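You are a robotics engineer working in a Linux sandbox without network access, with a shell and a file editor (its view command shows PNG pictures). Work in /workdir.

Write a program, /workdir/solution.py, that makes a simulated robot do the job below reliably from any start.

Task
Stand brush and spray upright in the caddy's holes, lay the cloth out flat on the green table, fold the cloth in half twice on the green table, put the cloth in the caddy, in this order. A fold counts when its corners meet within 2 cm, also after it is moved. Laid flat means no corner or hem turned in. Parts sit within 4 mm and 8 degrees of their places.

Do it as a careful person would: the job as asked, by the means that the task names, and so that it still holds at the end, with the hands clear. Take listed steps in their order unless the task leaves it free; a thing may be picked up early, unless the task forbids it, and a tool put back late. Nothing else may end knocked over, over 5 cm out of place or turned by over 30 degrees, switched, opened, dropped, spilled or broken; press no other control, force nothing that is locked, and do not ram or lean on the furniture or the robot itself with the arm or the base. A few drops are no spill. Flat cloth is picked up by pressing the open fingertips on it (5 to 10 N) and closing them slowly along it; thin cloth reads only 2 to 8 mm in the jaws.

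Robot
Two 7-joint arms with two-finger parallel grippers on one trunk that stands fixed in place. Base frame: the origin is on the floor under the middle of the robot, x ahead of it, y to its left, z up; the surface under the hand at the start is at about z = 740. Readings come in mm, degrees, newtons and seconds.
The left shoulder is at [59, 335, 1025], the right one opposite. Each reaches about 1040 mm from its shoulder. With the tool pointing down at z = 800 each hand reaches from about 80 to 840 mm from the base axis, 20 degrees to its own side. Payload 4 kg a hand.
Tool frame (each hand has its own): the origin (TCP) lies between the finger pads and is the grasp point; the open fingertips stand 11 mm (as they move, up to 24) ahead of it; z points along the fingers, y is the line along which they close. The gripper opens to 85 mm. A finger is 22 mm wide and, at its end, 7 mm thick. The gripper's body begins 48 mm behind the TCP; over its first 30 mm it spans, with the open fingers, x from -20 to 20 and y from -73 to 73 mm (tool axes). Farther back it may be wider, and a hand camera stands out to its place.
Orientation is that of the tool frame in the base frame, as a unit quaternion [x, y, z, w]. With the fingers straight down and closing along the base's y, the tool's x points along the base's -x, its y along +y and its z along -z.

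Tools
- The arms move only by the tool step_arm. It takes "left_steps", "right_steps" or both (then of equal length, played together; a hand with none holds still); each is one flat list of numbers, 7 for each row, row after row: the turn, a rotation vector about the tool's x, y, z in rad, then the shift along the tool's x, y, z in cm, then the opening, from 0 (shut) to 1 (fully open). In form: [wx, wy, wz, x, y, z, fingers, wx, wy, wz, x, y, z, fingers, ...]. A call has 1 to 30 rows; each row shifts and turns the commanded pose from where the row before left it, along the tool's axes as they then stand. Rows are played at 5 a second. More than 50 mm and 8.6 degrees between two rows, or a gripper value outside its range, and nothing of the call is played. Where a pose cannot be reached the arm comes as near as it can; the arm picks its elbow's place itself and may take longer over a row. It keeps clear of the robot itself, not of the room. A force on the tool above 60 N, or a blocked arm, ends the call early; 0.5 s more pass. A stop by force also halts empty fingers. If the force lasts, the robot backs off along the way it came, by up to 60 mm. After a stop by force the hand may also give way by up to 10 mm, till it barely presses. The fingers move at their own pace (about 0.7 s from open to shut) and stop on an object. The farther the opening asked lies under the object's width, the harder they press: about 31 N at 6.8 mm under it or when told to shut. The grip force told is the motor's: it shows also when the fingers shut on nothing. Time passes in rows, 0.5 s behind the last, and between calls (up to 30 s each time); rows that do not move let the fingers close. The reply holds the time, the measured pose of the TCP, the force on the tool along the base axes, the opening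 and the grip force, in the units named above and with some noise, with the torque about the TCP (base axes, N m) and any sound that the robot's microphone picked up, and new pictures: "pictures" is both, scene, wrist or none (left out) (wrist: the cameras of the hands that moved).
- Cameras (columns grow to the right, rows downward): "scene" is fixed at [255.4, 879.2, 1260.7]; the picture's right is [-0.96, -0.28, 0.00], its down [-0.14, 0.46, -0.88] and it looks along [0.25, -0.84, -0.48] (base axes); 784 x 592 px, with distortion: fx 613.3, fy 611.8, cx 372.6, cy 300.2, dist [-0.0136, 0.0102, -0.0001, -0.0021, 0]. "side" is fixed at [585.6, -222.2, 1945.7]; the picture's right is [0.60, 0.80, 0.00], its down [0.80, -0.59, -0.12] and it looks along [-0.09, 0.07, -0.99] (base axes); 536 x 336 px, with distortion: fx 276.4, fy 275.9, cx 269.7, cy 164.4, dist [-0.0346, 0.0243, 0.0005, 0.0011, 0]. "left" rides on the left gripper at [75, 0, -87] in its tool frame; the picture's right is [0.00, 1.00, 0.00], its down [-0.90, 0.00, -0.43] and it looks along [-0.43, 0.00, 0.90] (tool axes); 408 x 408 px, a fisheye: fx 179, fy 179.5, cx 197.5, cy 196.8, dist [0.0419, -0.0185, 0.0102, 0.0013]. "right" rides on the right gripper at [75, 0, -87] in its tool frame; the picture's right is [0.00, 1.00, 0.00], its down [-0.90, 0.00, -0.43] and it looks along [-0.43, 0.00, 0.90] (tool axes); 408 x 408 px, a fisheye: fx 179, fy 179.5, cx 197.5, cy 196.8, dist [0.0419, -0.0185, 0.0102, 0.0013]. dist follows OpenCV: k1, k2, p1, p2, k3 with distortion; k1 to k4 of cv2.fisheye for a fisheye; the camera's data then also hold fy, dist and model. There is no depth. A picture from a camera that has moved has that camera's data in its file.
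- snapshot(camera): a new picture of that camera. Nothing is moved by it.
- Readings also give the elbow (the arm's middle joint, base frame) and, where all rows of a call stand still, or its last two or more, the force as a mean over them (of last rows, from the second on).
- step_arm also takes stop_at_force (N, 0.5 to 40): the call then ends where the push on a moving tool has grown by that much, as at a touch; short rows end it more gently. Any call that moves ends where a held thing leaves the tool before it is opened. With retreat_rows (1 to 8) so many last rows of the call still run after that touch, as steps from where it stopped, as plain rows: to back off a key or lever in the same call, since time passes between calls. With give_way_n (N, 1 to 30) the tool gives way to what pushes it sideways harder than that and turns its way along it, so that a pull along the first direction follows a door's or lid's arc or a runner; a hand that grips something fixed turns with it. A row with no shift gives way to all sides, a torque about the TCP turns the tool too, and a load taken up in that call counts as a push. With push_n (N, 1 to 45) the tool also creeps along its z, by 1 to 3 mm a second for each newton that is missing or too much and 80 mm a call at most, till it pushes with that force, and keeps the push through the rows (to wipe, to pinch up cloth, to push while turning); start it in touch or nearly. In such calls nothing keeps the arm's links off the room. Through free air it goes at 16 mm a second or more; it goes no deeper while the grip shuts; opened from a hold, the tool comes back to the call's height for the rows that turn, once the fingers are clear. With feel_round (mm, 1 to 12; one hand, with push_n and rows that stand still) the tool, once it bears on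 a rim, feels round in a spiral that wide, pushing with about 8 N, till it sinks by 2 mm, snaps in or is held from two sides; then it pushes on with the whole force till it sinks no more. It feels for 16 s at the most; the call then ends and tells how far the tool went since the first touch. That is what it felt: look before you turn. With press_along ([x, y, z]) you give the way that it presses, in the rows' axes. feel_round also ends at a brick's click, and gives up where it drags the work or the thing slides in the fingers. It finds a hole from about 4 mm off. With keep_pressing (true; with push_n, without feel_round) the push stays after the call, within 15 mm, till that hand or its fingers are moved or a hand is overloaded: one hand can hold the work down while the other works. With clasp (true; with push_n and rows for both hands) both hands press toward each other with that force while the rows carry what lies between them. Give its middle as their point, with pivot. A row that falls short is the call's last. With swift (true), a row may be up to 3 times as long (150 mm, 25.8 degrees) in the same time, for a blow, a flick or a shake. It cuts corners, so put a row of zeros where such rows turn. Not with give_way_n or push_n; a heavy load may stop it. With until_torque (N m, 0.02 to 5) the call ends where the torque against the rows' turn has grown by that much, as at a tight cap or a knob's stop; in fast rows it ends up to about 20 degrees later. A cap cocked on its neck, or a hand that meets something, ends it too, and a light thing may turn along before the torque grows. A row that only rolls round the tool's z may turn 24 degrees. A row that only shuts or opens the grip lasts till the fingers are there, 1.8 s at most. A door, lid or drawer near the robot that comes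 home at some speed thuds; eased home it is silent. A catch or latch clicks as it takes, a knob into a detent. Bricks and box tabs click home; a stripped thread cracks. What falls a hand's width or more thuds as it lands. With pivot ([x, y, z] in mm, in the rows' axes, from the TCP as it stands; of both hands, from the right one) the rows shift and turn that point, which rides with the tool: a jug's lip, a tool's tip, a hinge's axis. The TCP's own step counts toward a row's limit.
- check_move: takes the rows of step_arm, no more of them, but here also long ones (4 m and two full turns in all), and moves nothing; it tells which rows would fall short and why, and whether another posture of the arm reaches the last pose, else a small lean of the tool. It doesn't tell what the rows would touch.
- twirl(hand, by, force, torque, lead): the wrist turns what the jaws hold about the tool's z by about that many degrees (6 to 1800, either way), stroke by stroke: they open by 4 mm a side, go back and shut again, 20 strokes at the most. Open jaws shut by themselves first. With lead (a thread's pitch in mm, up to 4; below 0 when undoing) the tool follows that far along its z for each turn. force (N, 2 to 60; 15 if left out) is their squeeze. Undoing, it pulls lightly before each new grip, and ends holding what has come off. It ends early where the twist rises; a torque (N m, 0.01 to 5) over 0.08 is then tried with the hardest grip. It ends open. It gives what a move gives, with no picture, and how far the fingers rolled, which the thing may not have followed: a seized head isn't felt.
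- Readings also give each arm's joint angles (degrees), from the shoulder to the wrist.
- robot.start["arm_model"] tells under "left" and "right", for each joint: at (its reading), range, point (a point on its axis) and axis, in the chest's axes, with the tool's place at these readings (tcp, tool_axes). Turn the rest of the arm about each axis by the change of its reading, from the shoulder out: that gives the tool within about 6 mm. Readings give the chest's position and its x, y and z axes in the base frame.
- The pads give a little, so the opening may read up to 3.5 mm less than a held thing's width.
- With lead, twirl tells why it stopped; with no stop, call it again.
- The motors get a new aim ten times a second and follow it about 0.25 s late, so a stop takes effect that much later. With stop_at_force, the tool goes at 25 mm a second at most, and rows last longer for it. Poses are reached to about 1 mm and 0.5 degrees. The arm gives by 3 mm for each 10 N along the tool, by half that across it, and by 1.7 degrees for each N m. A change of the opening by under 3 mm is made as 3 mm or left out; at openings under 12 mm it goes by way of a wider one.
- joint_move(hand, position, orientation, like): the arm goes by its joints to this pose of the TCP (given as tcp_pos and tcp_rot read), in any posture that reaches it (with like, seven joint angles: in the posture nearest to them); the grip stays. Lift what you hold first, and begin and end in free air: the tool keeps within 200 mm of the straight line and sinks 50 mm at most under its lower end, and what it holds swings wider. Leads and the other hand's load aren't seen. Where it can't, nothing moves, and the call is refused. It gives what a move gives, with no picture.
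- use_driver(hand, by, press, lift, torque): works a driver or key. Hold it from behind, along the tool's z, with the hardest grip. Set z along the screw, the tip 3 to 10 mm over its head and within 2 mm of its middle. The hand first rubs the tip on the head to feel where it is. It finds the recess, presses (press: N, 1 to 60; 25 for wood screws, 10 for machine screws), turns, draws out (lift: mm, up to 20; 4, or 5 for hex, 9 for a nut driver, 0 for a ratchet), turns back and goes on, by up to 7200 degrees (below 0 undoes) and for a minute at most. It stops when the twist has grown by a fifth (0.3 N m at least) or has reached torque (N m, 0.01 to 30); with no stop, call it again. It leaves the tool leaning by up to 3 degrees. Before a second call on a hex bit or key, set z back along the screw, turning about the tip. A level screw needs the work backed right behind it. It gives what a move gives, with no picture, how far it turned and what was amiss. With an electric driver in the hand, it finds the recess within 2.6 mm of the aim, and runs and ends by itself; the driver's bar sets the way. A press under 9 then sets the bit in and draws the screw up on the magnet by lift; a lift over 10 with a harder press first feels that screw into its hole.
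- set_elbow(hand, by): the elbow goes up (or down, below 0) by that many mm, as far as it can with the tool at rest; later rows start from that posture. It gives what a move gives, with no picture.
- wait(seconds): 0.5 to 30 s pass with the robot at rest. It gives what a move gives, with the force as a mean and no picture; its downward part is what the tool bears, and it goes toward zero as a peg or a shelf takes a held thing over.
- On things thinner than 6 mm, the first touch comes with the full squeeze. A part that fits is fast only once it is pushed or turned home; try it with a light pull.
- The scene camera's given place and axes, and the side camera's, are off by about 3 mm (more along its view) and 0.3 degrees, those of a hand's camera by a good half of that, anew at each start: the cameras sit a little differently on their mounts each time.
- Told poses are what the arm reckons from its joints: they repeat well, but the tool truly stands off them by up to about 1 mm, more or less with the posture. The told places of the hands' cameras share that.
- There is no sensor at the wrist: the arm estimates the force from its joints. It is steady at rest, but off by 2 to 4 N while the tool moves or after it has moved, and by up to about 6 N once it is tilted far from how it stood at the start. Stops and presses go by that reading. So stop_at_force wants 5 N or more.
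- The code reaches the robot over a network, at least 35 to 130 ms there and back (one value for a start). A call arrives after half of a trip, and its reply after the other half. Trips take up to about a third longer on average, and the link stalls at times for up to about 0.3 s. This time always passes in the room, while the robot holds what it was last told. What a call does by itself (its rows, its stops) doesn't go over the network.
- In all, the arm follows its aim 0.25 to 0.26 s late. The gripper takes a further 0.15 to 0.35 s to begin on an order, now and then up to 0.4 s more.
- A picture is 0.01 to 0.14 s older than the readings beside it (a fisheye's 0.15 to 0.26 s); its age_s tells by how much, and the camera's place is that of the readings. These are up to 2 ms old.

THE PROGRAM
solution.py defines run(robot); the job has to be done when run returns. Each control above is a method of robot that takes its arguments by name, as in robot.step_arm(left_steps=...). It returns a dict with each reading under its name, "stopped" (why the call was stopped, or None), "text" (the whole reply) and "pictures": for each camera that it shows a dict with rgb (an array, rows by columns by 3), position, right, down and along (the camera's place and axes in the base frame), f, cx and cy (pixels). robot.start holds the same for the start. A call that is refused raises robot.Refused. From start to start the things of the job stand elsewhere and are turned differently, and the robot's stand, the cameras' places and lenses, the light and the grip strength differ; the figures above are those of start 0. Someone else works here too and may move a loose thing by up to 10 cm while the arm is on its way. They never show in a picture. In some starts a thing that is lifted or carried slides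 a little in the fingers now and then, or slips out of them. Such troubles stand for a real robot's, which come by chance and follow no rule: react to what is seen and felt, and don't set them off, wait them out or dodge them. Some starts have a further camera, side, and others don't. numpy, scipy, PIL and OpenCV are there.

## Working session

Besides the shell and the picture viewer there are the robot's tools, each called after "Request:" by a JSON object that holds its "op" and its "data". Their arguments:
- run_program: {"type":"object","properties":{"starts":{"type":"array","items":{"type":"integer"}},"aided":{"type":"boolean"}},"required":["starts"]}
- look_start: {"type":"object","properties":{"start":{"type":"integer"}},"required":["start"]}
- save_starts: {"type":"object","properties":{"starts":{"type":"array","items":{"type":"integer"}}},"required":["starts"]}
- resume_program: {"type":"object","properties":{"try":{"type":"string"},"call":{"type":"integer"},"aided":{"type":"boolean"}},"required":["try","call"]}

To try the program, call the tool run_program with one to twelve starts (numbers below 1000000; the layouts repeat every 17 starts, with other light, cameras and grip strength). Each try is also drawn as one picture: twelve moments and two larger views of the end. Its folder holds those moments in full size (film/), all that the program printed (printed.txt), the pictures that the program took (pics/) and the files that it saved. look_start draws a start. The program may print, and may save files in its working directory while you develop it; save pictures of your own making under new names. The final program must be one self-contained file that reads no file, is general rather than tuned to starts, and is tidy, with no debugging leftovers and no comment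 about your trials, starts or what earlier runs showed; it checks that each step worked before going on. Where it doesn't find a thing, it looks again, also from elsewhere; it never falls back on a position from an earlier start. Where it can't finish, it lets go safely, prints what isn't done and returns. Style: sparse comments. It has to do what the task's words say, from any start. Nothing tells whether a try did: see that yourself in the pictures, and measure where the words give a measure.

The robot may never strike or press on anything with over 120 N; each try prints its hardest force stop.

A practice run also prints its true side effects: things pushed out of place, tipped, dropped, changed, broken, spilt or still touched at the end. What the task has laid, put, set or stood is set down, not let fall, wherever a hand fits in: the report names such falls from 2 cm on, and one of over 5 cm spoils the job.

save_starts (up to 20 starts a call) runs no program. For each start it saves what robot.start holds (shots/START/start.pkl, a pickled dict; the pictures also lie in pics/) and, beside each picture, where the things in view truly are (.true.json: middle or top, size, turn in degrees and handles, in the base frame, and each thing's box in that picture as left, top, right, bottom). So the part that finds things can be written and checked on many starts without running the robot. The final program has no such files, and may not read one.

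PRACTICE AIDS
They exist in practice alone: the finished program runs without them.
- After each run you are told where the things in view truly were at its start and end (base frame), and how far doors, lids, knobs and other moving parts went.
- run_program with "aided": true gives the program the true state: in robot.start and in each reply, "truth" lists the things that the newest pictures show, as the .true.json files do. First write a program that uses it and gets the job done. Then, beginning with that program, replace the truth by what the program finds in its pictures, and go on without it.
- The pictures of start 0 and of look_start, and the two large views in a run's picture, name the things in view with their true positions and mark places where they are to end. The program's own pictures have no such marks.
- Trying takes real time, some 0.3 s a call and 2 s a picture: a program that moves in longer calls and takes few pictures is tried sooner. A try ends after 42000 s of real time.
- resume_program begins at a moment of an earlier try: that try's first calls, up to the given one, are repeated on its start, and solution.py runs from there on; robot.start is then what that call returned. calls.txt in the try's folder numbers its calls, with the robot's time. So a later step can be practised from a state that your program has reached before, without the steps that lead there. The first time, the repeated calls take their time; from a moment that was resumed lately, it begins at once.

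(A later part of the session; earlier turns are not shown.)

```bash
cd /workdir && cat dev/shape.py dev/see.py
```

```text
def plan_grid(box, z, res):
    X, Y = np.meshgrid(np.arange(box[0], box[1], res), np.arange(box[2], box[3], res), indexing="ij")
    return np.stack([X, Y, np.full(X.shape, z)], -1)


def plan_view(cam, box, z, res=1.0):
    uv = cam.project(plan_grid(box, z, res)).astype(np.float32)
    return cv2.remap(cam.rgb, uv[..., 0], uv[..., 1], cv2.INTER_LINEAR).astype(np.float32)


def blueness(f):
    s = f.sum(-1) + 30
    return np.minimum((f[..., 2] - f[..., 1]) / s, (f[..., 2] - f[..., 0]) / s - 0.04)


def disc(r):
    return cv2.getStructuringElement(cv2.MORPH_ELLIPSE, (2 * r + 1, 2 * r + 1))


def fit_line(q):
    m = q.mean(0)
    d = np.linalg.eigh(np.cov((q - m).T))[1][:, 1]
    return m, d * (1 if d @ (q[-1] - q[0]) >= 0 else -1)


def cross_lines(a, b):
    return a[0] + a[1] * np.linalg.solve(np.array([a[1], -b[1]]).T, b[0] - a[0])[0]


class Corner:
    def __init__(self, c, seen, i):
        n = len(c)
        self.i, self.sides, self.runs, lines = i, [], [], []
        for sg in (1, -1):
            q = c[(i + sg * np.arange(5, min(310, n // 2))) % n]
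            k = 12
            while k + 4 <= len(q):
                m, d = fit_line(q[:k + 4])
                if np.abs((q[:k + 4] - m) @ perp(d)).max() > 1.3 + k / 60:
                    break
                k += 4
            lines.append(fit_line(q[:min(k, 45)]))
            self.sides.append(lines[-1][1])
            self.runs.append(k + 5)
        self.angle = math.degrees(math.acos(np.clip(self.sides[0] @ self.sides[1], -1, 1)))
        self.tip, self.blunt = c[i], 8.0
        if 25 < self.angle < 150:
            x = cross_lines(*lines)
            self.blunt = float(np.linalg.norm(c[(i + np.arange(-8, 9)) % n] - x, axis=1).min())
            if self.blunt < 7:
                self.tip = x
        self.inward = unit(perp(self.sides[0]) - perp(self.sides[1]) + self.sides[0] + self.sides[1])
        self.seen = bool(seen[(i + np.arange(-25, 26)) % n].all())
        self.worth = (math.exp(-((self.angle - 89) / 16) ** 2) * min(1, min(self.runs) / 55) ** 1.5
                      * (0.7 + 0.3 * min(1, max(self.runs) / 80)) / (1 + (self.blunt / 5.5) ** 4) * self.seen)


class Shape:
    """The cloth's outline on the table's plane, with its corners."""

    def __init__(self, cam, box, z):
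        self.origin = vec(box[0], box[2])
        self.image = cv2.GaussianBlur(plan_view(cam, box, z), (0, 0), 1.0)
        blue = blueness(self.image) > 0.048
        mask = cv2.morphologyEx(blue.astype(np.uint8), cv2.MORPH_CLOSE, disc(1))
        found = cv2.findContours(mask, cv2.RETR_EXTERNAL, cv2.CHAIN_APPROX_NONE)[0]
        best = max(found, key=cv2.contourArea, default=None)
        self.area = 0.0 if best is None else cv2.contourArea(best)
        self.corners, self.whole = [], False
        if self.area < 600:
            self.area = 0.0
            return
        self.mask = cv2.drawContours(np.zeros_like(mask), [best], -1, 1, -1)
        c = best[:, 0, ::-1].astype(float)
        if np.sum(c[:, 0] * np.roll(c[:, 1], -1) - c[:, 1] * np.roll(c[:, 0], -1)) < 0:
            c = c[::-1]
        c = sum(np.roll(c, k, 0) for k in (-1, 0, 1)) / 3
        c = np.r_[c, c[:1]]
        s = np.r_[0, np.cumsum(np.linalg.norm(np.diff(c, axis=0), axis=1))]
        c = np.stack([np.interp(np.arange(0, s[-1]), s, c[:, k]) for k in (0, 1)], -1)
        light = self.image.sum(-1)
        hidden = (light < 0.3 * np.median(light[light > 90])) & (cv2.dilate(self.mask, disc(2)) == 0)
        hidden[[0, -1]] = hidden[:, [0, -1]] = True
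        hidden = cv2.dilate(hidden.astype(np.uint8), disc(9))
        seen = hidden[tuple(np.round(c).astype(int).T)] == 0
        self.whole = bool(seen.all())
        self.c = c = c + self.origin
        self.centre = np.argwhere(self.mask).mean(0) + self.origin
        a, b = np.roll(c, -12, 0) - c, np.roll(c, 12, 0) - c
        inner = np.degrees(np.arctan2(a[:, 0] * b[:, 1] - a[:, 1] * b[:, 0], (a * b).sum(1))) % 360
        least = np.min([np.roll(inner, k) for k in range(-9, 10)], 0)
        self.corners = [Corner(c, seen, i) for i in np.flatnonzero((inner == least) & (inner < 145))]

    def covers(self, pts):
        k = np.round(np.asarray(pts) - self.origin).astype(int).reshape(-1, 2)
        inside = ((k >= 0) & (k < self.mask.shape)).all(1)
        return np.where(inside, self.mask[tuple(np.clip(k, 0, np.array(self.mask.shape) - 1).T)], 0)

    def footing(self, xy, yaw, width):
        """The smaller share of a fingertip that would stand on cloth."""
        d = toward(yaw)
        along = np.arange(-10, 11, 2.0)[:, None] * d
        return min(self.covers(xy + along + perp(d) * s * (width / 2 + 3.5)).mean() for s in (1, -1))

    def quad(self):
        """The four outermost corners, counterclockwise, and how far the outline strays from their sides."""
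        box = cv2.boxPoints(cv2.minAreaRect(self.c.astype(np.float32))).astype(float)
        box = box[np.argsort([heading(p - self.centre) for p in box])]
        pts = []
        for k in range(4):
            out = unit(unit(box[k] - box[k - 1]) + unit(box[k] - box[(k + 1) % 4]))
            p = self.c[np.argmax(self.c @ out)]
            near = [q.tip for q in self.corners if norm(q.tip - p) < 8]
            pts.append(near[0] if near else p)
        pts = np.array(pts)
        poly = pts.astype(np.float32)
        stray = max(abs(cv2.pointPolygonTest(poly, (float(x), float(y)), True)) for x, y in self.c[::3])
        return pts, stray


# ---------------------------------------------------------------- seeing the solid things

def ramp(x, lo, hi):
    return np.clip((x - lo) / (hi - lo), 0, 1)


def climb(worth, x, steps, rounds):
    """Coordinate search with steps that halve."""
    x, best = np.array(x, float), worth(x)
    for k in range(rounds):
        for _ in range(6):
            start = best
            for move in np.r_[np.diag(steps), -np.diag(steps)] / 2 ** k:
                value = worth(x + move)
                if value > best:
                    x, best = x + move, value
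            if best == start:
                break
    return x, best


class Sight:
    """A picture sorted into colours, which are told against the table's green."""

    def __init__(self, cam, gripping=False):
        self.cam = cam
        f = cv2.GaussianBlur(cam.rgb.astype(np.float32), (0, 0), 0.7)
        s = f.sum(-1) + 30
        r, b = (f[..., 1] - f[..., 0]) / s, (f[..., 1] - f[..., 2]) / s
        table = f[(r > 0.033) & (r < 0.12) & (b > 0.033) & (b < 0.12) & (s > 150)]
        f *= vec(132, 160, 133) / np.median(table, 0) if len(table) > 500 else 1
        s = f.sum(-1) + 30
        r, b = (f[..., 1] - f[..., 0]) / s, (f[..., 1] - f[..., 2]) / s
        self.green = ramp(r, 0.02, 0.045) * ramp(b, 0, 0.025) * ramp(f[..., 0], 40, 85)
        self.white = ramp(r, 0.045, 0.025) * ramp(np.abs(r) + np.abs(b), 0.1, 0.06) * ramp(f[..., 0], 90, 130)
        teal = ramp(r, 0.08, 0.18) * ramp(r * s, 25, 45) * ramp(b, -0.05, -0.02) * ramp(b, 0.11, 0.08)
        black = ramp(f[..., 1], 105, 55) * ramp(r * s, 45, 30) * ramp(b * s, -15, -5)
        brown = ramp(r, 0, -0.04) * ramp(r, -0.2, -0.15) * ramp(b, 0.01, 0.03) * ramp(s, 420, 360)
        self.gain = {"white": self.white - self.green, "teal": teal - self.green - 0.3 * self.white,
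                     "black": black - self.green - self.white, "brown": brown - self.green - self.white}
        if cam.fish and not gripping:
            u, v = ((np.arange(n) - c) / cam.f[0] for n, c in zip((cam.w, cam.h), cam.c))
            fingers = ((v[:, None] > 0.09) & (np.abs(u) > 0.29)) | (v[:, None] > 0.5)
            for gain in self.gain.values():
                gain[fingers & (gain > 0)] = 0

    def plan(self, layer, box, z, res):
        uv = self.cam.project(plan_grid(box, z, res)).astype(np.float32)
        return cv2.remap(layer, uv[..., 0], uv[..., 1], cv2.INTER_LINEAR)

    def spots(self, colour, z):
        """Where the patches of a colour would lie at a height, the largest first."""
        _, _, stats, centres = cv2.connectedComponentsWithStats((self.gain[colour] > 0.5).astype(np.uint8))
        order = [k for k in np.argsort(-stats[:, 4]) if k and stats[k, 4] > 8]
        return self.cam.on_plane(centres[order], z)[:, :2]

    def match(self, solids, fine=4):
        """The number of pixels that bear out these convex solids, and the number that they cover."""
        solids = sorted(solids, key=lambda s: -norm(s[0].mean(0) - self.cam.p))
        shapes = [self.cam.project(pts) for pts, _ in solids]
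        lo = np.clip(np.concatenate(shapes).min(0), 0, (self.cam.w, self.cam.h)).astype(int)
        hi = np.clip(np.concatenate(shapes).max(0) + 2, 0, (self.cam.w, self.cam.h)).astype(int)
        if (hi <= lo).any():
            return 0.0, 0.0
        drawn = np.zeros((hi - lo)[::-1] * fine, np.uint8)
        for k, uv in enumerate(shapes, 1):
            corners = np.round(((uv - lo + 0.5) * fine - 0.5) * 16).astype(np.int32)
            cv2.fillConvexPoly(drawn, cv2.convexHull(corners), k, shift=4)
        good = whole = 0.0
        for k, (_, colour) in enumerate(solids, 1):
            if colour:
                cover = cv2.resize((drawn == k).astype(np.uint8) * 255, tuple(map(int, hi - lo)), interpolation=cv2.INTER_AREA) / 255
                good += float((cover * self.gain[colour][lo[1]:hi[1], lo[0]:hi[0]]).sum())
                whole += float(cover.sum())
        return good, whole


def borne_out(sights, solids):
    return sum(s.match(solids)[0] for s in sights)


def share_seen(sights, solids):
    return max(good / (whole + 1.0) for good, whole in (s.match(solids) for s in sights))


def find_table(sights):
    """Near, far, right and left edge of the green top."""
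    box, res = (100, 1150, -750, 750), 4
    green = np.max([s.plan(s.green, box, TOP, res) for s in sights], 0) > 0.6
    green = cv2.morphologyEx(green.astype(np.uint8), cv2.MORPH_OPEN, disc(2))
    n, labels, stats, _ = cv2.connectedComponentsWithStats(green)
    if n < 2 or stats[1:, 4].max() * res ** 2 < 2 * SIDE ** 2:
        return None
    green = labels == 1 + np.argmax(stats[1:, 4])
    xs, ys = (np.flatnonzero(n > 0.3 * n.max()) * res for n in (green.sum(1), green.sum(0)))
    return box[0] + int(xs[0]), box[0] + int(xs[-1]), box[2] + int(ys[0]), box[2] + int(ys[-1])


class Caddy:
    """A square tray with a block on one side, in which are the two holes."""
    HALF, WALL, FLOOR, BLOCK, REACH, APART = 107.5, 22.0, 4.0, 34.0, 132.5, 40.0

    def __init__(self, x, y, yaw):
        self.centre, self.yaw = vec(x, y), yaw

    def at(self, ahead, left):
        d = toward(self.yaw)
        return self.centre + d * ahead + perp(d) * left

    def hole(self, side):
        return self.at(self.REACH, side * self.APART)

    def solids(self):
        boxes = ((-self.HALF, self.HALF, self.HALF, self.WALL), (self.HALF, self.HALF + 50, 75, self.BLOCK))
        return [(np.array([P(self.at(a, b), TOP + z) for a in np.linspace(a0, a1, 4) for b in np.linspace(-w, w, 4) for z in (0, top)]),
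                 "white") for a0, a1, w, top in boxes]

    def refit(self, sight):
        x, _ = climb(lambda x: sight.match(Caddy(*x).solids(), 2)[0], (*self.centre, self.yaw), (6, 6, 3), 4)
        return Caddy(*x)

    @staticmethod
    def find(sight, box):
        white = cv2.morphologyEx((sight.plan(sight.white, box, TOP + 20, 3) > 0.5).astype(np.uint8), cv2.MORPH_OPEN, disc(6))
        guesses = []
        for c in cv2.findContours(white, cv2.RETR_EXTERNAL, cv2.CHAIN_APPROX_SIMPLE)[0]:
            if cv2.contourArea(c) * 9 > 15000:
                xy, _, yaw = cv2.minAreaRect((c[:, 0, ::-1] * 3 + vec(box[0], box[2])).astype(np.float32))
                guesses += [Caddy(*(xy - 25 * toward(a)), wrap(a)).refit(sight) for a in yaw + 90 * np.arange(4)]
        best = max(guesses, key=lambda c: share_seen([sight], c.solids()), default=None)
        return best if best and share_seen([sight], best.solids()) > 0.7 else None


def find_hole(cam, near, radii):
    """Middle, radius and clearness of the round dark hole near a place on the caddy's block."""
    res, span = 0.5, max(radii) + 11
    box = (near[0] - span, near[0] + span, near[1] - span, near[1] + span)
    light = cv2.GaussianBlur(np.log(plan_view(cam, box, TOP + Caddy.BLOCK, res).sum(-1) + 30), (0, 0), 1.0)
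    best = None
    for radius in radii:
        n = int(radius / res) + 5
        out = np.hypot(*np.mgrid[-n:n + 1, -n:n + 1]) * res - radius
        inner, outer = np.exp(-(out + 1) ** 2), np.exp(-(out - 1) ** 2)
        edge = cv2.matchTemplate(light, (outer / outer.sum() - inner / inner.sum()).astype(np.float32), cv2.TM_CCORR)
        edge = cv2.resize(edge, None, fx=5, fy=5, interpolation=cv2.INTER_CUBIC)
        k = np.array(np.unravel_index(edge.argmax(), edge.shape))
        if best is None or edge.max() > best[2]:
            best = (near - span + ((k - 2) / 5 + n) * res, radius, float(edge.max()))
    return best


class Item:
    """A round thing, as sections (from, radius, to, radius, colour) along its axis."""

    def __init__(self, name, bore, grip, heel, mark, sections):
        self.name, self.bore, self.grip, self.heel, self.mark, self.sections = name, bore, grip, heel, mark, sections
        self.radius, self.length = sections[0][1], sections[-1][2]

    def solids(self, foot, axis=UP, sunk=0):
        u = unit(np.cross(axis, vec(0.3, 0.5, 0.4)))
        turn = np.linspace(0, 2 * math.pi, 20, endpoint=False)[:, None]
        ring = np.cos(turn) * u + np.sin(turn) * np.cross(axis, u)
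        return [(np.r_[foot + axis * max(a, sunk) + ring * ra, foot + axis * b + ring * rb], colour)
                for a, ra, b, rb, colour in self.sections]

    def pose(self, x):
        """Foot and axis: (x, y) stands for upright, (x, y, heading) for lying with its middle there."""
        if len(x) == 2:
            return P(x, TOP), UP
        axis = P(toward(x[2]), 0)
        return P(x, TOP + self.radius) - axis * self.length / 2, axis

    def refit(self, sights, x):
        return climb(lambda x: borne_out(sights, self.solids(*self.pose(x))), x, (4, 4, 10)[:len(x)], 5)

    def foot_seen(self, cam, guess):
        """Where the foot is, from the edge of the lower end against a lighter ground."""
        red = cv2.GaussianBlur(cam.rgb[..., 0].astype(np.float32), (0, 0), 0.6)
        spread = math.acos(self.radius / norm((cam.p - guess)[:2]))
        turn = math.radians(heading(cam.p - guess)) + spread * np.r_[np.linspace(-1, 1, 25), [-1, 1] * 5]
        out = np.stack([np.cos(turn), np.sin(turn), 0 * turn], -1)
        rim = out * self.radius + np.r_[np.full(25, self.heel), np.linspace(5, 28, 10)][:, None] * UP

        def edge(xy):
            uv = cam.project(P(xy, guess[2]) + np.array([rim + out, rim - out]))
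            outside, inside = ndimage.map_coordinates(red, [uv[..., 1], uv[..., 0]], order=1)
            return (outside - inside).mean()
        start = max((guess[:2] + (x, y) for x in range(-9, 10) for y in range(-9, 10)), key=edge)
        return P(climb(edge, start, (0.5, 0.5), 3)[0], guess[2])

    def slip_seen(self, sight, foot, hinge):
        """How far a held thing has slid down, and tilted about the fingers' line, from where its foot should be."""
        def share(x):
            axis = rot(hinge, x[1]) @ UP
            return share_seen([sight], self.solids(foot + UP * self.grip - axis * (self.grip + x[0]), axis))
        return climb(share, (0, 0), (6, 4), 4)

    def find(self, sights, within):
        colour, height = self.mark
        upright = [xy for s in sights for xy in [p for p in s.spots(colour, TOP + height) if within(p)][:3]]
        lying = [(*(xy - toward(a) * (height - self.length / 2)), a) for s in sights
                 for xy in [p for p in s.spots(colour, TOP + self.radius) if within(p)][:3] for a in range(0, 360, 20)]
        fits = [self.refit(sights, max(guesses, key=lambda x: borne_out(sights, self.solids(*self.pose(x)))))
                for guesses in (upright, lying) if guesses]
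        x = max((fit for fit in fits if within(fit[0][:2])), key=lambda fit: fit[1], default=[None])[0]
        return x if x is not None and share_seen(sights, self.solids(*self.pose(x))) > 0.45 else None


BRUSH = Item("brush", bore=13.0, grip=80.0, heel=0.0, mark=("brown", 103),
             sections=[(0, 12, 70, 12, "black"), (70, 12, 82, 12, None), (82, 11, 105, 16, "brown"), (105, 16, 115, 9, "brown")])
SPRAY = Item("spray", bore=17.0, grip=67.0, heel=4.0, mark=("teal", 42),
             sections=[(0, 17, 76, 17, "teal"), (76, 17, 83, 11, "teal"), (83, 11, 112, 11, "white")])
```

```bash
cd /workdir && cat dev/dbg.py dev/hands.py dev/items.py dev/job0.py
```

```text
import time as _time, pickle as _pickle, os as _os
_LOG = open("log.txt", "a")
_N = [0]
SHOW = []
_T0 = _time.time()
try:
    K = int(_os.getcwd().split("start")[-1].split("_")[0])
except ValueError:
    K = 0
np.set_printoptions(precision=1, suppress=True, linewidth=200)


def log(*a):
    print(*[("%.2f" % x if isinstance(x, float) else x) for x in a], file=_LOG, flush=True)


def T(rb, name):
    return rb.things.get(name) or {"top": [0, 0, 0], "centre": [0, 0, 0], "tilt": None}


def true_item(rb, item):
    t = T(rb, "dusting brush" if item.name == "brush" else "screen spray")
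    return t["centre"], t["tilt"]


class Spy:
    def __init__(self, robot):
        self._r, self.start, self.Refused = robot, robot.start, robot.Refused
        self.n, self.t, self.things = 0, 0, {}
        self.learn(robot.start)

    def learn(self, r):
        for t in (r.get("truth") or []):
            if "centre" in t or t["name"] != "caddy":
                self.things[t["name"]] = t
        self.cloth = self.things.get("cloth")

    def __getattr__(self, name):
        f = getattr(self._r, name)

        def call(**k):
            r = f(**k)
            self.n += 1
            self.t = r.get("time", self.t)
            if name == "snapshot":
                self.learn(r)
            elif name != "check_move":
                extra = [l for l in r["text"].split("\n") if not l.startswith(("left_", "right_", "chest", "time")) and "joints allow" not in l]
                hs = [h for h in HANDS if h + "_steps" in k or k.get("hand") == h]
                log(f"  #{self.n} t={self.t}", {a: b for a, b in k.items() if not a.endswith("steps")} or "",
                    *[f"| {h[0]} {r[h+'_tcp_pos']} F{r[h+'_force']} w{r[h+'_width']} g{r[h+'_grasp_force']} j{[round(j) for j in r[h+'_joint angles']]}" for h in hs], *[e[:220] for e in extra])
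            return r
        return call


def note(job, tag, s=None, marks=()):
    rb = job.robot
    t = rb.cloth
    _N[0] += 1
    log(f"== {_N[0]:02d} {tag} call={rb.n} t={rb.t} real={_time.time()-_T0:.0f}", "" if not t else f"true {[[round(x) for x in c] for c in t['own_corners']]} top {t['top_z']} open {t['lies_open']}")
    if SHOW:
        ims = []
        for f, m, tips in SHOW:
            im = np.ascontiguousarray(f.astype(np.uint8)[..., ::-1])
            cv2.drawContours(im, cv2.findContours(m.astype(np.uint8), cv2.RETR_EXTERNAL, cv2.CHAIN_APPROX_NONE)[0], -1, (0, 255, 255), 1)
            for c in tips:
                cv2.circle(im, (int(c[0]), int(c[1])), 5, (0, 0, 255), 1)
            ims.append(im)
        cv2.imwrite(f"{_N[0]:02d}_{tag}.png", np.hstack(ims))
        SHOW.clear()
    if s is not None:
        im = np.ascontiguousarray(s.image.astype(np.uint8)[..., ::-1])
        px = lambda p: tuple(int(round(x)) for x in (np.array(p[:2]) - s.origin)[::-1])
        if s.area:
            for q in s.corners:
                cv2.circle(im, px(q.tip), 4, (0, 0, 255) if q.worth > 0.5 else (0, 200, 255) if q.worth > 0.15 else (128, 128, 128), 1)
            log("     area %.3f whole %s" % (s.area / 9e4, s.whole), *[f"[{q.tip} a{q.angle:.0f} r{q.runs} b{q.blunt:.1f} w{q.worth:.2f}]" for q in s.corners if q.worth > 0.1])
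        for c in (t["own_corners"] if t else []):
            cv2.drawMarker(im, px(c), (255, 255, 255), cv2.MARKER_CROSS, 7)
        for g, y in marks:
            d = toward(y)
            for sg in (1, -1):
                cv2.line(im, px(g + perp(d) * sg * 17 - d * 11), px(g + perp(d) * sg * 17 + d * 11), (255, 0, 255), 3)
        cv2.imwrite(f"{_N[0]:02d}_{tag}.png", im[::-1, ::-1])


# ---------------------------------------------------------------- what all steps share

class Trouble(Exception):
    pass


class Bench(Arms):
    """The robot at its table."""

    def tip(self, h):
        return self.p[h] + TIP * self.R[h][:, 2]

    def holds(self, h):
        return self.w[h] == 0 and self.width(h) > 0.5

    def on_table(self, xy, margin=0):
        return self.near + margin < xy[0] < self.far - margin and self.right + margin < xy[1] < self.left - margin

    def park(self, h):
        at = vec(400, self.mid + OUT[h] * 330, TOP + 300)
        return to(at, vec(pick_yaw(h, at, 180 + OUT[h] * 60, now=self.a[h][0]), 0, 0))

    def camera_over(self, h, xy, height, yaw):
        return tip_to(h, P(xy + toward(yaw) * 75, TOP + height - 87 - TIP), yaw, 85)

    def rise(self, hands, height):
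        low = {h: to(P(self.p[h], TOP + height)) for h in hands if self.p[h][2] < TOP + height - 10}
        return [low] if low else []

    def raise_elbows(self):
        for h in HANDS:
            if abs(self.last[h + "_joint angles"][2]) > 15:
                self.read(self.robot.set_elbow(hand=h, by=200))

    def look_around(self, turn=0):
        """Pictures of the whole table, from other places at each turn."""
        x, y = ((530, 0), (620, 60), (440, -50))[turn % 3]
        self.move(*self.rise(HANDS, 220), {"left": self.camera_over("left", vec(x - 30, y + 200), 470, 270),
                                           "right": self.camera_over("right", vec(x, y - 320), 470, 90)}, REST)
        self.sights = [Sight(self.look(name)) for name in ("right", "left", "scene")]

    def find_fixtures(self):
        for turn in range(3):
            self.look_around(turn)
            edges = find_table(self.sights[:2])
            self.caddy = edges and Caddy.find(self.sights[:2], edges)
            if self.caddy:
                break
        else:
            raise Trouble("the table or the caddy is not to be seen")
        self.near, self.far, self.right, self.left = edges
        self.mid = max(0, self.caddy.centre[1] + Caddy.HALF + 215)
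        bores = {side: find_hole(self.sights[0].cam, self.caddy.hole(side), np.arange(11, 20, 0.5))[1] for side in (1, -1)}
        narrow = min(bores, key=bores.get)
        self.side = {BRUSH: narrow, SPRAY: -narrow}
        log("table", edges, "caddy", self.caddy.centre, self.caddy.yaw, bores, "true", T(self.robot, "green table")["top"], T(self.robot, "caddy")["centre"])  #D


# ---------------------------------------------------------------- brush and spray

CARRY = 48.0


def gap_to_line(p, a, b):
    return norm(a + (b - a) * np.clip((p - a) @ (b - a) / (norm(b - a) ** 2 + 1e-9), 0, 1) - p)


class ItemWork(Bench):
    def locate(self, item):
        for turn in range(4):
            x = item.find(self.sights, self.on_table) if self.sights else None
            if x is not None:
                return x
            self.look_around(turn)
        raise Trouble(f"the {item.name} is not to be seen")

    def neighbours(self, item):
        return [x[:2] for k, x in self.places.items() if k is not item]

    def setting_yaw(self, h, item):
        yaw = self.caddy.yaw + 90 * self.side[item]
        return pick_yaw(h, self.caddy.hole(self.side[item]), yaw, 360)

    def stance(self, h, item, xy):
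        """Yaw and lean for taking an upright thing from above, clear of its neighbour."""
        def worth(a):
            d = toward(a[0])
            room = min([max(abs((n - xy) @ d) - 20 - a[1], abs((n - xy) @ perp(d)) - 65) for n in self.neighbours(item)] + [45])
            return room - a[1] - abs(a[0] - self.setting_yaw(h, item)) / 20
        ways = [vec(yaw, lean, 0) for yaw in range(0, 360, 10) for lean in range(0, 41, 8) if yaw_margin(h, xy, yaw) > 25
                and all(in_reach(h, P(xy, TOP + z), (yaw, lean, 0)) for z in (50, 145))]
        if not ways:
            raise Trouble(f"the {item.name} is out of reach")
        return max(ways, key=worth)

    def close_look(self, h, item, x, pose):
        """Hover over a thing till it is seen where it was expected; pose gives the hand's angles for a place."""
        for _ in range(4):
            a = pose(x)
            self.move(*self.rise([h], 170), {h: to(P(x, TOP + 170), a, 85)}, REST)
            self.sights = [Sight(self.look(h))]
            seen = item.find(self.sights, self.on_table)
            log("   hover", item.name, x, "->", seen, "true", true_item(self.robot, item))  #D
            if seen is None or len(seen) != len(x):
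                return None
            x, moved = seen, norm(seen[:2] - x[:2])
            if moved < 15:
                return x

    def take(self, h, item, xy):
        """Grip an upright thing; gives where its foot is in the tool's frame, as the camera sees it."""
        xy = self.close_look(h, item, xy, lambda xy: self.stance(h, item, xy))
        if xy is None:
            return None
        a, wide = self.a[h].round(), 2 * item.radius + 28
        self.move({h: to(P(xy, TOP + 150), a, wide)})
        stopped = self.move({h: to(P(xy, TOP + item.grip), a)}, stop_at_force=9)["stopped"]
        sight = Sight(self.look(h), gripping=True)
        seen = item.foot_seen(sight.cam, P(xy, TOP))[:2]
        log("   at grip", xy, "->", seen, share_seen([sight], item.solids(P(seen, TOP))), "true", true_item(self.robot, item))  #D
        if not stopped and norm(seen - xy) < 7 and share_seen([sight], item.solids(P(seen, TOP))) > 0.5:
            self.move({h: to(w=2 * item.radius + 4)}, {h: to(w=2 * item.radius - 9), "rows": 2})
            if self.grips(h, item):
                seen = item.foot_seen(self.look(h), P(self.p[h], TOP))
                log("   gripped", self.p[h], "->", seen, "true", true_item(self.robot, item))  #D
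                return self.R[h].T @ (seen - self.p[h])
        self.move({h: to(w=wide)}, {"rows": 2}, *self.rise([h], 170))

    def grips(self, h, item):
        return self.w[h] < 2 * item.radius and -5 < self.width(h) - 2 * item.radius < 10

    def carry(self, h, item, xy, a):
        """Take the held thing to a place, low over the table and round its neighbour."""
        here, z = self.p[h][:2], TOP + CARRY + item.grip
        routes = [[xy]] + [[n + toward(k) * 100, xy] for n in self.neighbours(item) for k in range(0, 360, 20)]

        def cost(route):
            legs = list(zip([here] + route, route))
            room = min([gap_to_line(n, *leg) for n in self.neighbours(item) for leg in legs] + [66])
            return sum(norm(q - p) for p, q in legs) - 20 * room + 500 * (not self.on_table(route[0], 20))
        route = min(routes, key=cost)
        turns = [self.a[h] + (a - self.a[h]) * (k + 1) / len(route) for k in range(len(route))]
        self.move({h: to(P(here, z))}, *[{h: to(P(p, z), turn)} for p, turn in zip(route, turns)], REST, speed=150)
        return self.grips(h, item)

    def sight_hole(self, h, item):
        """Carry the thing beside its hole and find the hole from straight above."""
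        lean = round(self.a[h][1])
        for _ in range(4):
            hole, yaw = self.caddy.hole(self.side[item]), self.setting_yaw(h, item)
            if not self.carry(h, item, hole + toward(yaw) * 56, vec(yaw, lean, 0)):
                return None
            sight = Sight(self.look(h), gripping=True)
            xy, radius, clearness = find_hole(sight.cam, hole, item.bore + np.arange(-2, 1.1, 0.25))
            log("   hole", hole, "->", xy, float(radius), clearness, "true", vec(*T(self.robot, "caddy")["centre"][:2]) + vec(107.5, 40 * self.side[item]), true_item(self.robot, item))  #D
            if clearness > 0.15 and share_seen([sight], self.caddy.solids()) > 0.4:
                return xy
            edges = (self.near, self.far, self.right, self.left)
            self.caddy = Caddy.find([sight, Sight(self.look("left"))], edges) or self.caddy
        return None

    def seat(self, h, item, hole, foot):
        """Lower the thing into the hole; where it lands on the rim, lift it and try beside."""
        floor, d = TOP + Caddy.FLOOR, toward(self.a[h][0])

        def shift(xy, z):
            return {h: to(P(xy, z) - self.R[h] @ foot)}

        def now():
            return self.p[h] + self.R[h] @ foot
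        log("   in air", item.foot_seen(self.look(h), now()) - now(), true_item(self.robot, item), now())  #D
        self.move(shift(hole, TOP + CARRY), {**shift(hole, TOP + Caddy.BLOCK + 7), "rows": 3}, speed=120)
        beside = sorted(((1.5 * i, 1.7 * (j + i % 2 / 2)) for i in range(-3, 4) for j in range(-2, 2)), key=lambda p: math.hypot(p[0], 1.3 * p[1]))
        aim = hole
        for ahead, left in beside[1:16]:
            self.move(shift(aim, floor - 3), stop_at_force=6)
            log("   seat height", now()[2] - floor, "at", now()[:2] - hole)  #D
            if now()[2] < floor + 15 or not self.grips(h, item):
                break
            self.move(shift(hole + d * ahead + perp(d) * left, now()[2] + 4))
            aim = now()
        return now()[2] < floor + 15 and self.grips(h, item)

    def set_down(self, h, item, foot, a):
        """Stand the held thing on a free part of the table and let it go."""
        spots = [vec(x, self.mid + y) for x in (640, 690) for y in (-60, -130, 10)]
        spot = max(spots, key=lambda p: min([norm(p - n) for n in self.neighbours(item)] + [150]))
        self.move(*self.rise([h], 200), {h: to(P(spot, TOP + 130) - pose_rot(a) @ foot, a)},
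                  {h: to(P(spot, TOP + 15) - pose_rot(a) @ foot, a)}, speed=150)
        self.move({h: to(P(spot, TOP - 8) - pose_rot(a) @ foot, a)}, stop_at_force=6)
        self.move({h: to(w=85)}, {"rows": 3}, {h: to(self.p[h] - self.R[h][:, 2] * 60)},
                  {h: to(P(self.p[h] - self.R[h][:, 2] * 60, TOP + 230))}, speed=150)

    def stand_up(self, h, item, x):
        """Take a lying thing across its middle, turn it upright and stand it on the table."""
        def pose(x):
            return vec(pick_yaw(h, x[:2], x[2] + 180, 360), -20, 0)
        x = self.close_look(h, item, x, pose)
        if x is None:
            return
        a, (foot, axis) = pose(x), item.pose(x)
        tip = P(foot + axis * 62, TOP + 7)
        self.move({h: to(tip + UP * 30 - TIP * pose_rot(a)[:, 2], a, 2 * item.radius + 26)})
        self.move({h: to(tip - TIP * pose_rot(a)[:, 2], a)}, stop_at_force=9)
        self.move({h: to(w=2 * item.radius - 9)}, {"rows": 3})
        if self.grips(h, item):
            self.set_down(h, item, self.R[h].T @ (foot - self.p[h]), vec(205, 70, 0))

    def in_hole(self, item, sights):
        solids = item.solids(P(self.caddy.hole(self.side[item]), TOP + Caddy.FLOOR), sunk=Caddy.BLOCK - Caddy.FLOOR)
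        log("   in hole?", item.name, share_seen(sights, solids), true_item(self.robot, item))  #D
        return share_seen(sights, solids) > 0.4

    def stand_in_hole(self, item, h="right"):
        for _ in range(6):
            x = self.places[item] = self.locate(item)
            note(self, item.name)  #D
            if len(x) == 3:
                self.stand_up(h, item, x)
            else:
                foot = self.take(h, item, x)
                hole = None if foot is None else self.sight_hole(h, item)
                if hole is not None and self.seat(h, item, hole, foot):
                    self.caddy.centre += hole - self.caddy.hole(self.side[item])
                    self.move({h: to(w=2 * item.radius + 16)}, {"rows": 2}, *self.rise([h], 180), {h: to(w=85)}, speed=150)
                    if self.in_hole(item, [Sight(self.look(h))]):
                        self.places[item] = hole
                        return
                elif self.grips(h, item):
                    self.set_down(h, item, foot, self.a[h].copy())
            self.sights = []
        raise Trouble(f"the {item.name} does not stand in its hole")


class Job(ItemWork):
    pass


def run(robot):
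    robot = Spy(robot)
    job = Job(robot)
    try:
        job.raise_elbows()
        job.find_fixtures()
        job.places = {item: job.locate(item) for item in (BRUSH, SPRAY)}
        survey = job.sights
        for item in (BRUSH, SPRAY):
            job.sights = survey
            job.stand_in_hole(item)
        job.look_around()
        log("final", [job.in_hole(i, job.sights) for i in (BRUSH, SPRAY)])
    except Trouble as e:
        log("TROUBLE", e)
    log("end real", _time.time() - _T0)
```

```bash
cd /workdir && cat dev/cloth.py
```

```text
SIDE = 300.0
PINCH = 40.0
OUT = {"left": 1, "right": -1}
INWARD = {"left": 270, "right": 90}


class Trouble(Exception):
    pass


def lowest_points(cam, top, floor):
    """Rays to the lowest tips of the cloth that hangs from top, with their heights."""
    side = perp(unit((top - cam.p)[:2]))
    S, Z = np.meshgrid(np.arange(-140.0, 140), np.arange(top[2] - 40, floor - 40, -1))
    pts = np.concatenate([top[:2] + S[..., None] * side, Z[..., None]], -1)
    uv = cam.project(pts).astype(np.float32)
    f = cv2.GaussianBlur(cv2.remap(cam.rgb, uv[..., 0], uv[..., 1], cv2.INTER_LINEAR).astype(np.float32), (0, 0), 1.2)
    blue = (blueness(f) > 0.055) & (f[..., 1] - f[..., 0] > 0.4 * (f[..., 2] - f[..., 0])) & (f[..., 2] > 45)
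    n, labels, stats, _ = cv2.connectedComponentsWithStats(cv2.morphologyEx(blue.astype(np.uint8), cv2.MORPH_OPEN, disc(1)))
    if n < 2 or stats[1:, 4].max() < 500:
        return []
    mask = labels == 1 + np.argmax(stats[1:, 4])
    depth = np.where(mask.any(0), len(mask) - 1 - np.argmax(mask[::-1], 0), -1)
    tips = []
    for c in np.argsort(-depth, kind="stable"):
        near = np.arange(max(0, c - 20), min(len(depth), c + 21))
        if depth[c] >= max(depth[near].max(), depth.max() - 45) and all(abs(c - k) > 20 for k, _ in tips):
            tips.append((c, pts[depth[c], int(near[depth[near] >= depth[c] - 3].mean())]))
    SHOW.append((f, mask, [(c, depth[c]) for c, _ in tips]))
    return [p for _, p in tips]


def meet(p, u, q, v):
    """The point nearest to two lines, and by how much they miss each other."""
    s, t = np.linalg.lstsq(np.array([u, -v]).T, q - p, rcond=None)[0]
    return (p + s * u + q + t * v) / 2, norm(p + s * u - q - t * v)


class ClothWork:
    def tip(self, h):
        return self.p[h] + TIP * self.R[h][:, 2]

    def park(self, h):
        at = vec(400, self.mid + OUT[h] * 330, self.z + 290)
        return to(at, vec(pick_yaw(h, at, 180 + OUT[h] * 60, now=self.a[h][0]), 0, 0))

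    def shape(self, h):
        return Shape(self.look(h), self.box, self.z + 1.5)

    def view(self, h, xy, height=420, yaw=180, also=None):
        """Look straight down on a place with one hand's camera."""
        at = P(xy + toward(yaw) * 80, self.z + height - 87 - TIP)
        legs = [{h: tip_to(h, at, yaw, 85), **(also or {})}]
        low = [k for k in legs[0] if self.p[k][2] < self.z + 70]
        if low:
            legs.insert(0, {k: to(P(self.p[k], self.z + 90)) for k in low})
        self.move(*legs)
        return self.shape(h)

    def pinch(self, grips, width=PINCH):
        """Press the open fingertips on the cloth and close them along it."""
        legs = [{h: tip_to(h, P(g, self.z + 65), yaw, width) for h, (g, yaw) in grips.items()}]
        for h in HANDS:
            if h not in grips and not self.holds(h):
                legs[0][h] = self.park(h)
        low = [h for h in legs[0] if self.tip(h)[2] < self.z + 50]
        if low:
            legs.insert(0, {h: to(P(self.p[h], self.z + 65 + TIP)) for h in low})
        self.move(*legs, {**{h: to(P(g, self.z + TIP + 4), (yaw, 0, 0)) for h, (g, yaw) in grips.items()}, "speed": 160})
        steps = [width, *np.linspace(width, 7, round(width / 9) + 1)]
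        self.move(*[{h: to(w=w) for h in grips} for w in steps], push_n=7)
        self.move({h: to(self.p[h] + UP * 3.5) for h in grips}, {h: to(w=0) for h in grips})
        return all(self.holds(h) for h in grips)

    def holds(self, h):
        return self.w[h] == 0 and self.width(h) > 0.5

    def let_go(self, hands, width=30):
        self.move({h: to(w=width) for h in hands}, {"rows": 1},
                  {h: to(self.p[h] + UP * 60) for h in hands}, speed=150)

    def corner_grip(self, s, q):
        yaw = heading(q.inward)
        for depth in range(28, 60, 2):
            g = q.tip + q.inward * depth
            if s.footing(g, yaw, PINCH) > 0.7:
                break
        return g, yaw

    def both(self, centre, angle, span, z, yaws):
        """Leg that holds the two grips level, the left one toward angle."""
        return {h: tip_to(h, P(centre + OUT[h] * toward(angle) * span / 2, z), yaws[h]) for h in HANDS}

    def reach_in(self, h, point, aim, back, w=None):
        """Pose of a nearly level hand, camera below, that stands back from a point."""
        a = leaned(INWARD[h] + OUT[h] * aim, toward(INWARD[h] + OUT[h] * aim) * 70)
        return to(point - back * pose_rot(a)[:, 2], a, w)

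    def sight_tip(self, f, top, guess):
        """Find the lowest corner of the hanging cloth from two sides."""
        views = []
        for aim in (-12, 28):
            self.move({f: self.reach_in(f, guess + UP * 45, aim, 125, 85)})
            cam = self.look(f)
            tips = lowest_points(cam, top, self.z)
            if not tips:
                return None
            views.append([(cam.p, unit(p - cam.p)) for p in tips])
            guess = P(top, max(tips[0][2], self.z + 70))
        found = [meet(*a, *b) for a in views[0] for b in views[1]]
        log("   tips", *["%s %.1f" % (p, miss) for p, miss in found])
        found = [(p[2] + 3 * miss + 0.1 * norm((p - top)[:2]), p) for p, miss in found
                 if miss < 12 and norm((p - top)[:2]) < 130 and p[2] > self.z + 45]
        return min(found, key=lambda x: x[0])[1] if found else None

    def catch_corner(self, h):
        """Let the cloth hang from hand h and take its lowest corner with the other hand."""
        f = other(h)
        top = vec(570, self.mid + (25 if h == "left" else -15), self.z + 500)
        here, guess = self.tip(h), P(top, self.z + 130)
        legs = [{h: tip_to(h, top, INWARD[h]), f: self.reach_in(f, guess + UP * 45, -12, 125, 85)}]
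        if here[2] < self.z + 300:
            legs.insert(0, {h: tip_to(h, P((here + top) / 2, self.z + 330), (self.a[h][0] + INWARD[h]) / 2),
                            f: to(vec(500, self.mid + OUT[f] * 260, self.z + 250), (INWARD[f], 0, 0), 85)})
        self.move(*legs)
        for _ in range(3):
            if not self.holds(h):
                return False
            tip = self.sight_tip(f, top, guess)
            note(self, "hang")
            if tip is None:
                continue
            guess = P(top, tip[2])
            grip = tip + unit(top - tip) * 27
            self.move({f: self.reach_in(f, grip, 28, 70)}, {f: self.reach_in(f, grip, 28, 0), "speed": 120}, {f: to(w=0)})
            if self.holds(f):
                return True
            self.move({f: to(w=85)}, {f: self.reach_in(f, grip, 28, 125)})
        return False

    def stretch(self, centre, most, z, yaws):
        self.move(self.both(centre, 90, most, z, yaws), stop_at_force=5, speed=25)
        return norm(self.tip("left") - self.tip("right"))

    def draw_down(self, start, end, span, drop, yaws):
        """Lay the cloth that hangs from both hands by drawing it along the table."""
        path = ((0.2, drop - 10), (0.55, drop * 0.62), (0.85, 50), (1, 5))
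        self.move(*[self.both(start + (end - start) * t, 90, span, self.z + z, yaws) for t, z in path], speed=200)

    def lay_tent(self, h):
        """From a point in hand h and the corner below it: lay the cloth down doubled, so that a side corner shows."""
        f = other(h)
        span = norm(self.tip(h) - self.p[f])
        start, end, z = vec(660, self.mid + 10), vec(max(345, self.near + 60), self.mid + 10), self.z + 290
        mid = (self.tip(h) + self.tip(f)) / 2
        legs = []
        for t in (1 / 3, 2 / 3):
            c, d = mid + (P(start, z) - mid) * t, rot((1, 0, 0), -OUT[h] * 90 * t) @ UP * (span - 35) / 2
            aim = INWARD[f] + OUT[f] * 28 * (1 - t)
            legs.append({h: tip_to(h, c + d, INWARD[h]), f: tip_to(f, c - d, aim, lean=toward(aim) * 70 * (1 - t))})
        self.move(*legs, self.both(start, 90, span - 25, z, INWARD))
        if not all(self.holds(k) for k in HANDS):
            return False
        got = self.stretch(start, span + 20, z, INWARD)
        log("   tent span %.0f got %.0f" % (span, got))
        self.draw_down(start, end, got - 4, 265, INWARD)
        return self.holds(f)

    def lay_flat(self, bodies, way):
        """Lift two neighbouring corners, pull the hem between them taut and lay the cloth out."""
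        x0, x1 = (max(300, self.near + 20), 675) if way > 0 else (700, 385)
        start, end = vec(x0, self.mid), vec(x1, self.mid)
        l, r = self.tip("left"), self.tip("right")
        centre, swing, span = (l + r)[:2] / 2, wrap(90 - heading(l - r)), norm(l - r)
        turn = self.turns(bodies, 90 - swing, way)
        legs = []
        for t, lift in ((0.05, 0.25), (0.35, 0.7), (0.7, 0.95), (1, 1)):
            yaws = {h: self.a[h][0] + turn[h] * t for h in HANDS}
            legs.append(self.both(centre + (start - centre) * t, 90 - swing * (1 - t), span + (SIDE - 70 - span) * min(1, 2 * t),
                                  self.z + 310 * lift, yaws))
        self.move(*legs)
        if all(self.holds(h) for h in HANDS):
            span = self.stretch(start, SIDE - 20, self.z + 310, yaws)
            log("   hem span %.0f" % span)
            self.draw_down(start, end, span - 6, 285, yaws)

    def turns(self, bodies, line, way):
        """Turn of each hand after which the cloth trails from it inward and against the way of laying."""
        swing = wrap(90 - line)
        return {h: swing + wrap(INWARD[h] - OUT[h] * 45 * way - bodies[h] - swing) for h in HANDS}

    def spread(self, s, corners):
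        """Pinch the given corners, of which a hand may hold one already, and lay the cloth out by them."""
        grips = {h: self.corner_grip(s, q) for h, q in corners.items()}
        note(self, "spread", s, grips.values())
        at = {h: grips[h][0] if h in grips else self.tip(h)[:2] for h in HANDS}
        bodies = {h: grips[h][1] if h in grips else self.a[h][0] for h in HANDS}
        line = heading(at["left"] - at["right"])
        way = 1 if perp(toward(line)) @ sum(q.inward for q in corners.values()) > 0 else -1
        turn = self.turns(bodies, line, way)
        for h, (g, body) in grips.items():
            later = vec(self.near + 100 if way > 0 else 500, self.mid + OUT[h] * 125)
            grips[h] = (g, pick_yaw(h, g, body, then=(later, turn[h])))
        if not self.pinch(grips):
            missed = [h for h in grips if not self.holds(h)]
            self.move({h: to(self.p[h] + UP * 12) for h in missed}, {h: to(w=PINCH + 10) for h in missed})
            if not self.pinch({h: (grips[h][0] + corners[h].inward * 6, grips[h][1]) for h in missed}, PINCH + 10):
                return
        self.lay_flat(bodies, way)

    def is_flat(self, s):
        if not s.area or not s.whole:
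            return False
        pts, stray = s.quad()
        sides = np.linalg.norm(pts - np.roll(pts, 1, 0), axis=1)
        log("   flat? area %.3f stray %.1f" % (s.area / SIDE ** 2, stray), sides)
        return s.area > 0.93 * SIDE ** 2 and stray < 12 and sides.min() > SIDE - 20

    def free_edge(self, s):
        """Two sound corners with a whole hem between them, by the hand that is to take each."""
        best = None
        for p in s.corners:
            for q in s.corners:
                d = q.tip - p.tip
                if min(p.worth, q.worth) < 0.5 or not SIDE - 28 < norm(d) < SIDE + 10:
                    continue
                if p.sides[0] @ unit(d) < 0.95 or q.sides[1] @ unit(d) > -0.95 or abs(unit(d)[1]) < 0.5:
                    continue
                worth = p.worth * q.worth + 0.5 * abs(unit(d)[1])
                if best is None or worth > best[0]:
                    best = (worth, dict(zip(HANDS, (q, p) if d[1] > 0 else (p, q))))

    def put_down(self):
        """Lower whatever is held to the table and let it go."""
        hands = [h for h in HANDS if self.w[h] == 0]
        high = [h for h in hands if self.holds(h) and self.tip(h)[2] > self.z + 30]
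        if high:
            self.move({h: tip_to(h, vec(self.near + 250, self.mid + OUT[h] * 110, self.z + 25), self.a[h][0]) for h in high})
        if hands:
            self.let_go(hands)

    def survey(self, at=None):
        at = vec(self.near + 260, self.mid) if at is None else at
        h = "left" if at[1] > -40 else "right"
        s = self.view(h, at, also={other(h): self.park(other(h))})
        if s.area and not s.whole:
            s = self.view(h, s.centre, 460)
        return s

    def on_table(self, g, margin=30):
        return self.near + margin < g[0] < self.far - margin and self.right + margin < g[1] < self.left - margin

    def first_grip(self, s):
        best = None
        for q in s.corners:
            g, body = self.corner_grip(s, q)
            for h in HANDS:
                if self.on_table(g) and in_reach(h, P(g, self.z), (0, 0, 0)):
                    worth = (q.worth + 0.1 * q.seen + norm(q.tip - s.centre) / 500 - norm(g - SHOULDER[h]) / 3000
                             - 0.5 * sum(norm(g - m) < 25 for m in self.tried))
                    if best is None or worth > best[0]:
                        best = (worth, h, g, body)
        if best is None:
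            raise Trouble("no part of the cloth can be reached")
        _, h, g, body = best
        self.tried.append(g)
        note(self, "first", s, [(g, body)])
        return h if self.pinch({h: (g, pick_yaw(h, g, body, now=INWARD[h]))}) else None

    def neighbour(self, s, h):
        """A sound corner one hem away from the corner that hand h holds."""
        here, best = self.tip(h)[:2], None
        for q in s.corners:
            d = here - q.tip
            along = max(e @ unit(d) for e in q.sides)
            if q.worth > 0.3 and SIDE - 65 < norm(d) < SIDE + 5 and along > 0.9 and (best is None or q.worth > best.worth):
                best = q
        return best

    def unfold(self, h):
        """With some of the cloth in hand h, work toward two neighbouring corners and lay it out by them."""
        for _ in range(3):
            f = other(h)
            if not self.catch_corner(h):
                return
            if norm(self.tip(h) - self.p[f]) > 290:
                if not self.lay_tent(h):
                    return
                self.let_go([h])
                s = self.view(h, vec(self.tip(f)[0] + 150, self.mid + OUT[h] * 20), 330, 180 + OUT[h] * 45)
                q = self.neighbour(s, f) if s.area else None
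                if q:
                    return self.spread(s, {h: q})
                note(self, "tent", s)
            else:
                self.move({h: to(w=40)}, {"rows": 1}, {h: self.park(h)})
            h = f

    def flatten(self, at, rounds=5):
        self.tried, relays = [], 0
        for k in range(rounds + 1):
            s = self.survey(at)
            at = None
            if not s.area:
                raise Trouble("the cloth is not to be seen")
            if self.is_flat(s):
                note(self, "flat", s)
                return s
            if k == rounds or self.robot.t > 170:
                break
            corners = self.free_edge(s) if relays < 2 else None
            relays = relays + 1 if corners else 0
            if corners:
                self.spread(s, corners)
            else:
                h = self.first_grip(s)
                if h:
                    self.unfold(h)
            self.put_down()
        note(self, "last", s)
        raise Trouble("the cloth does not lie flat")
```

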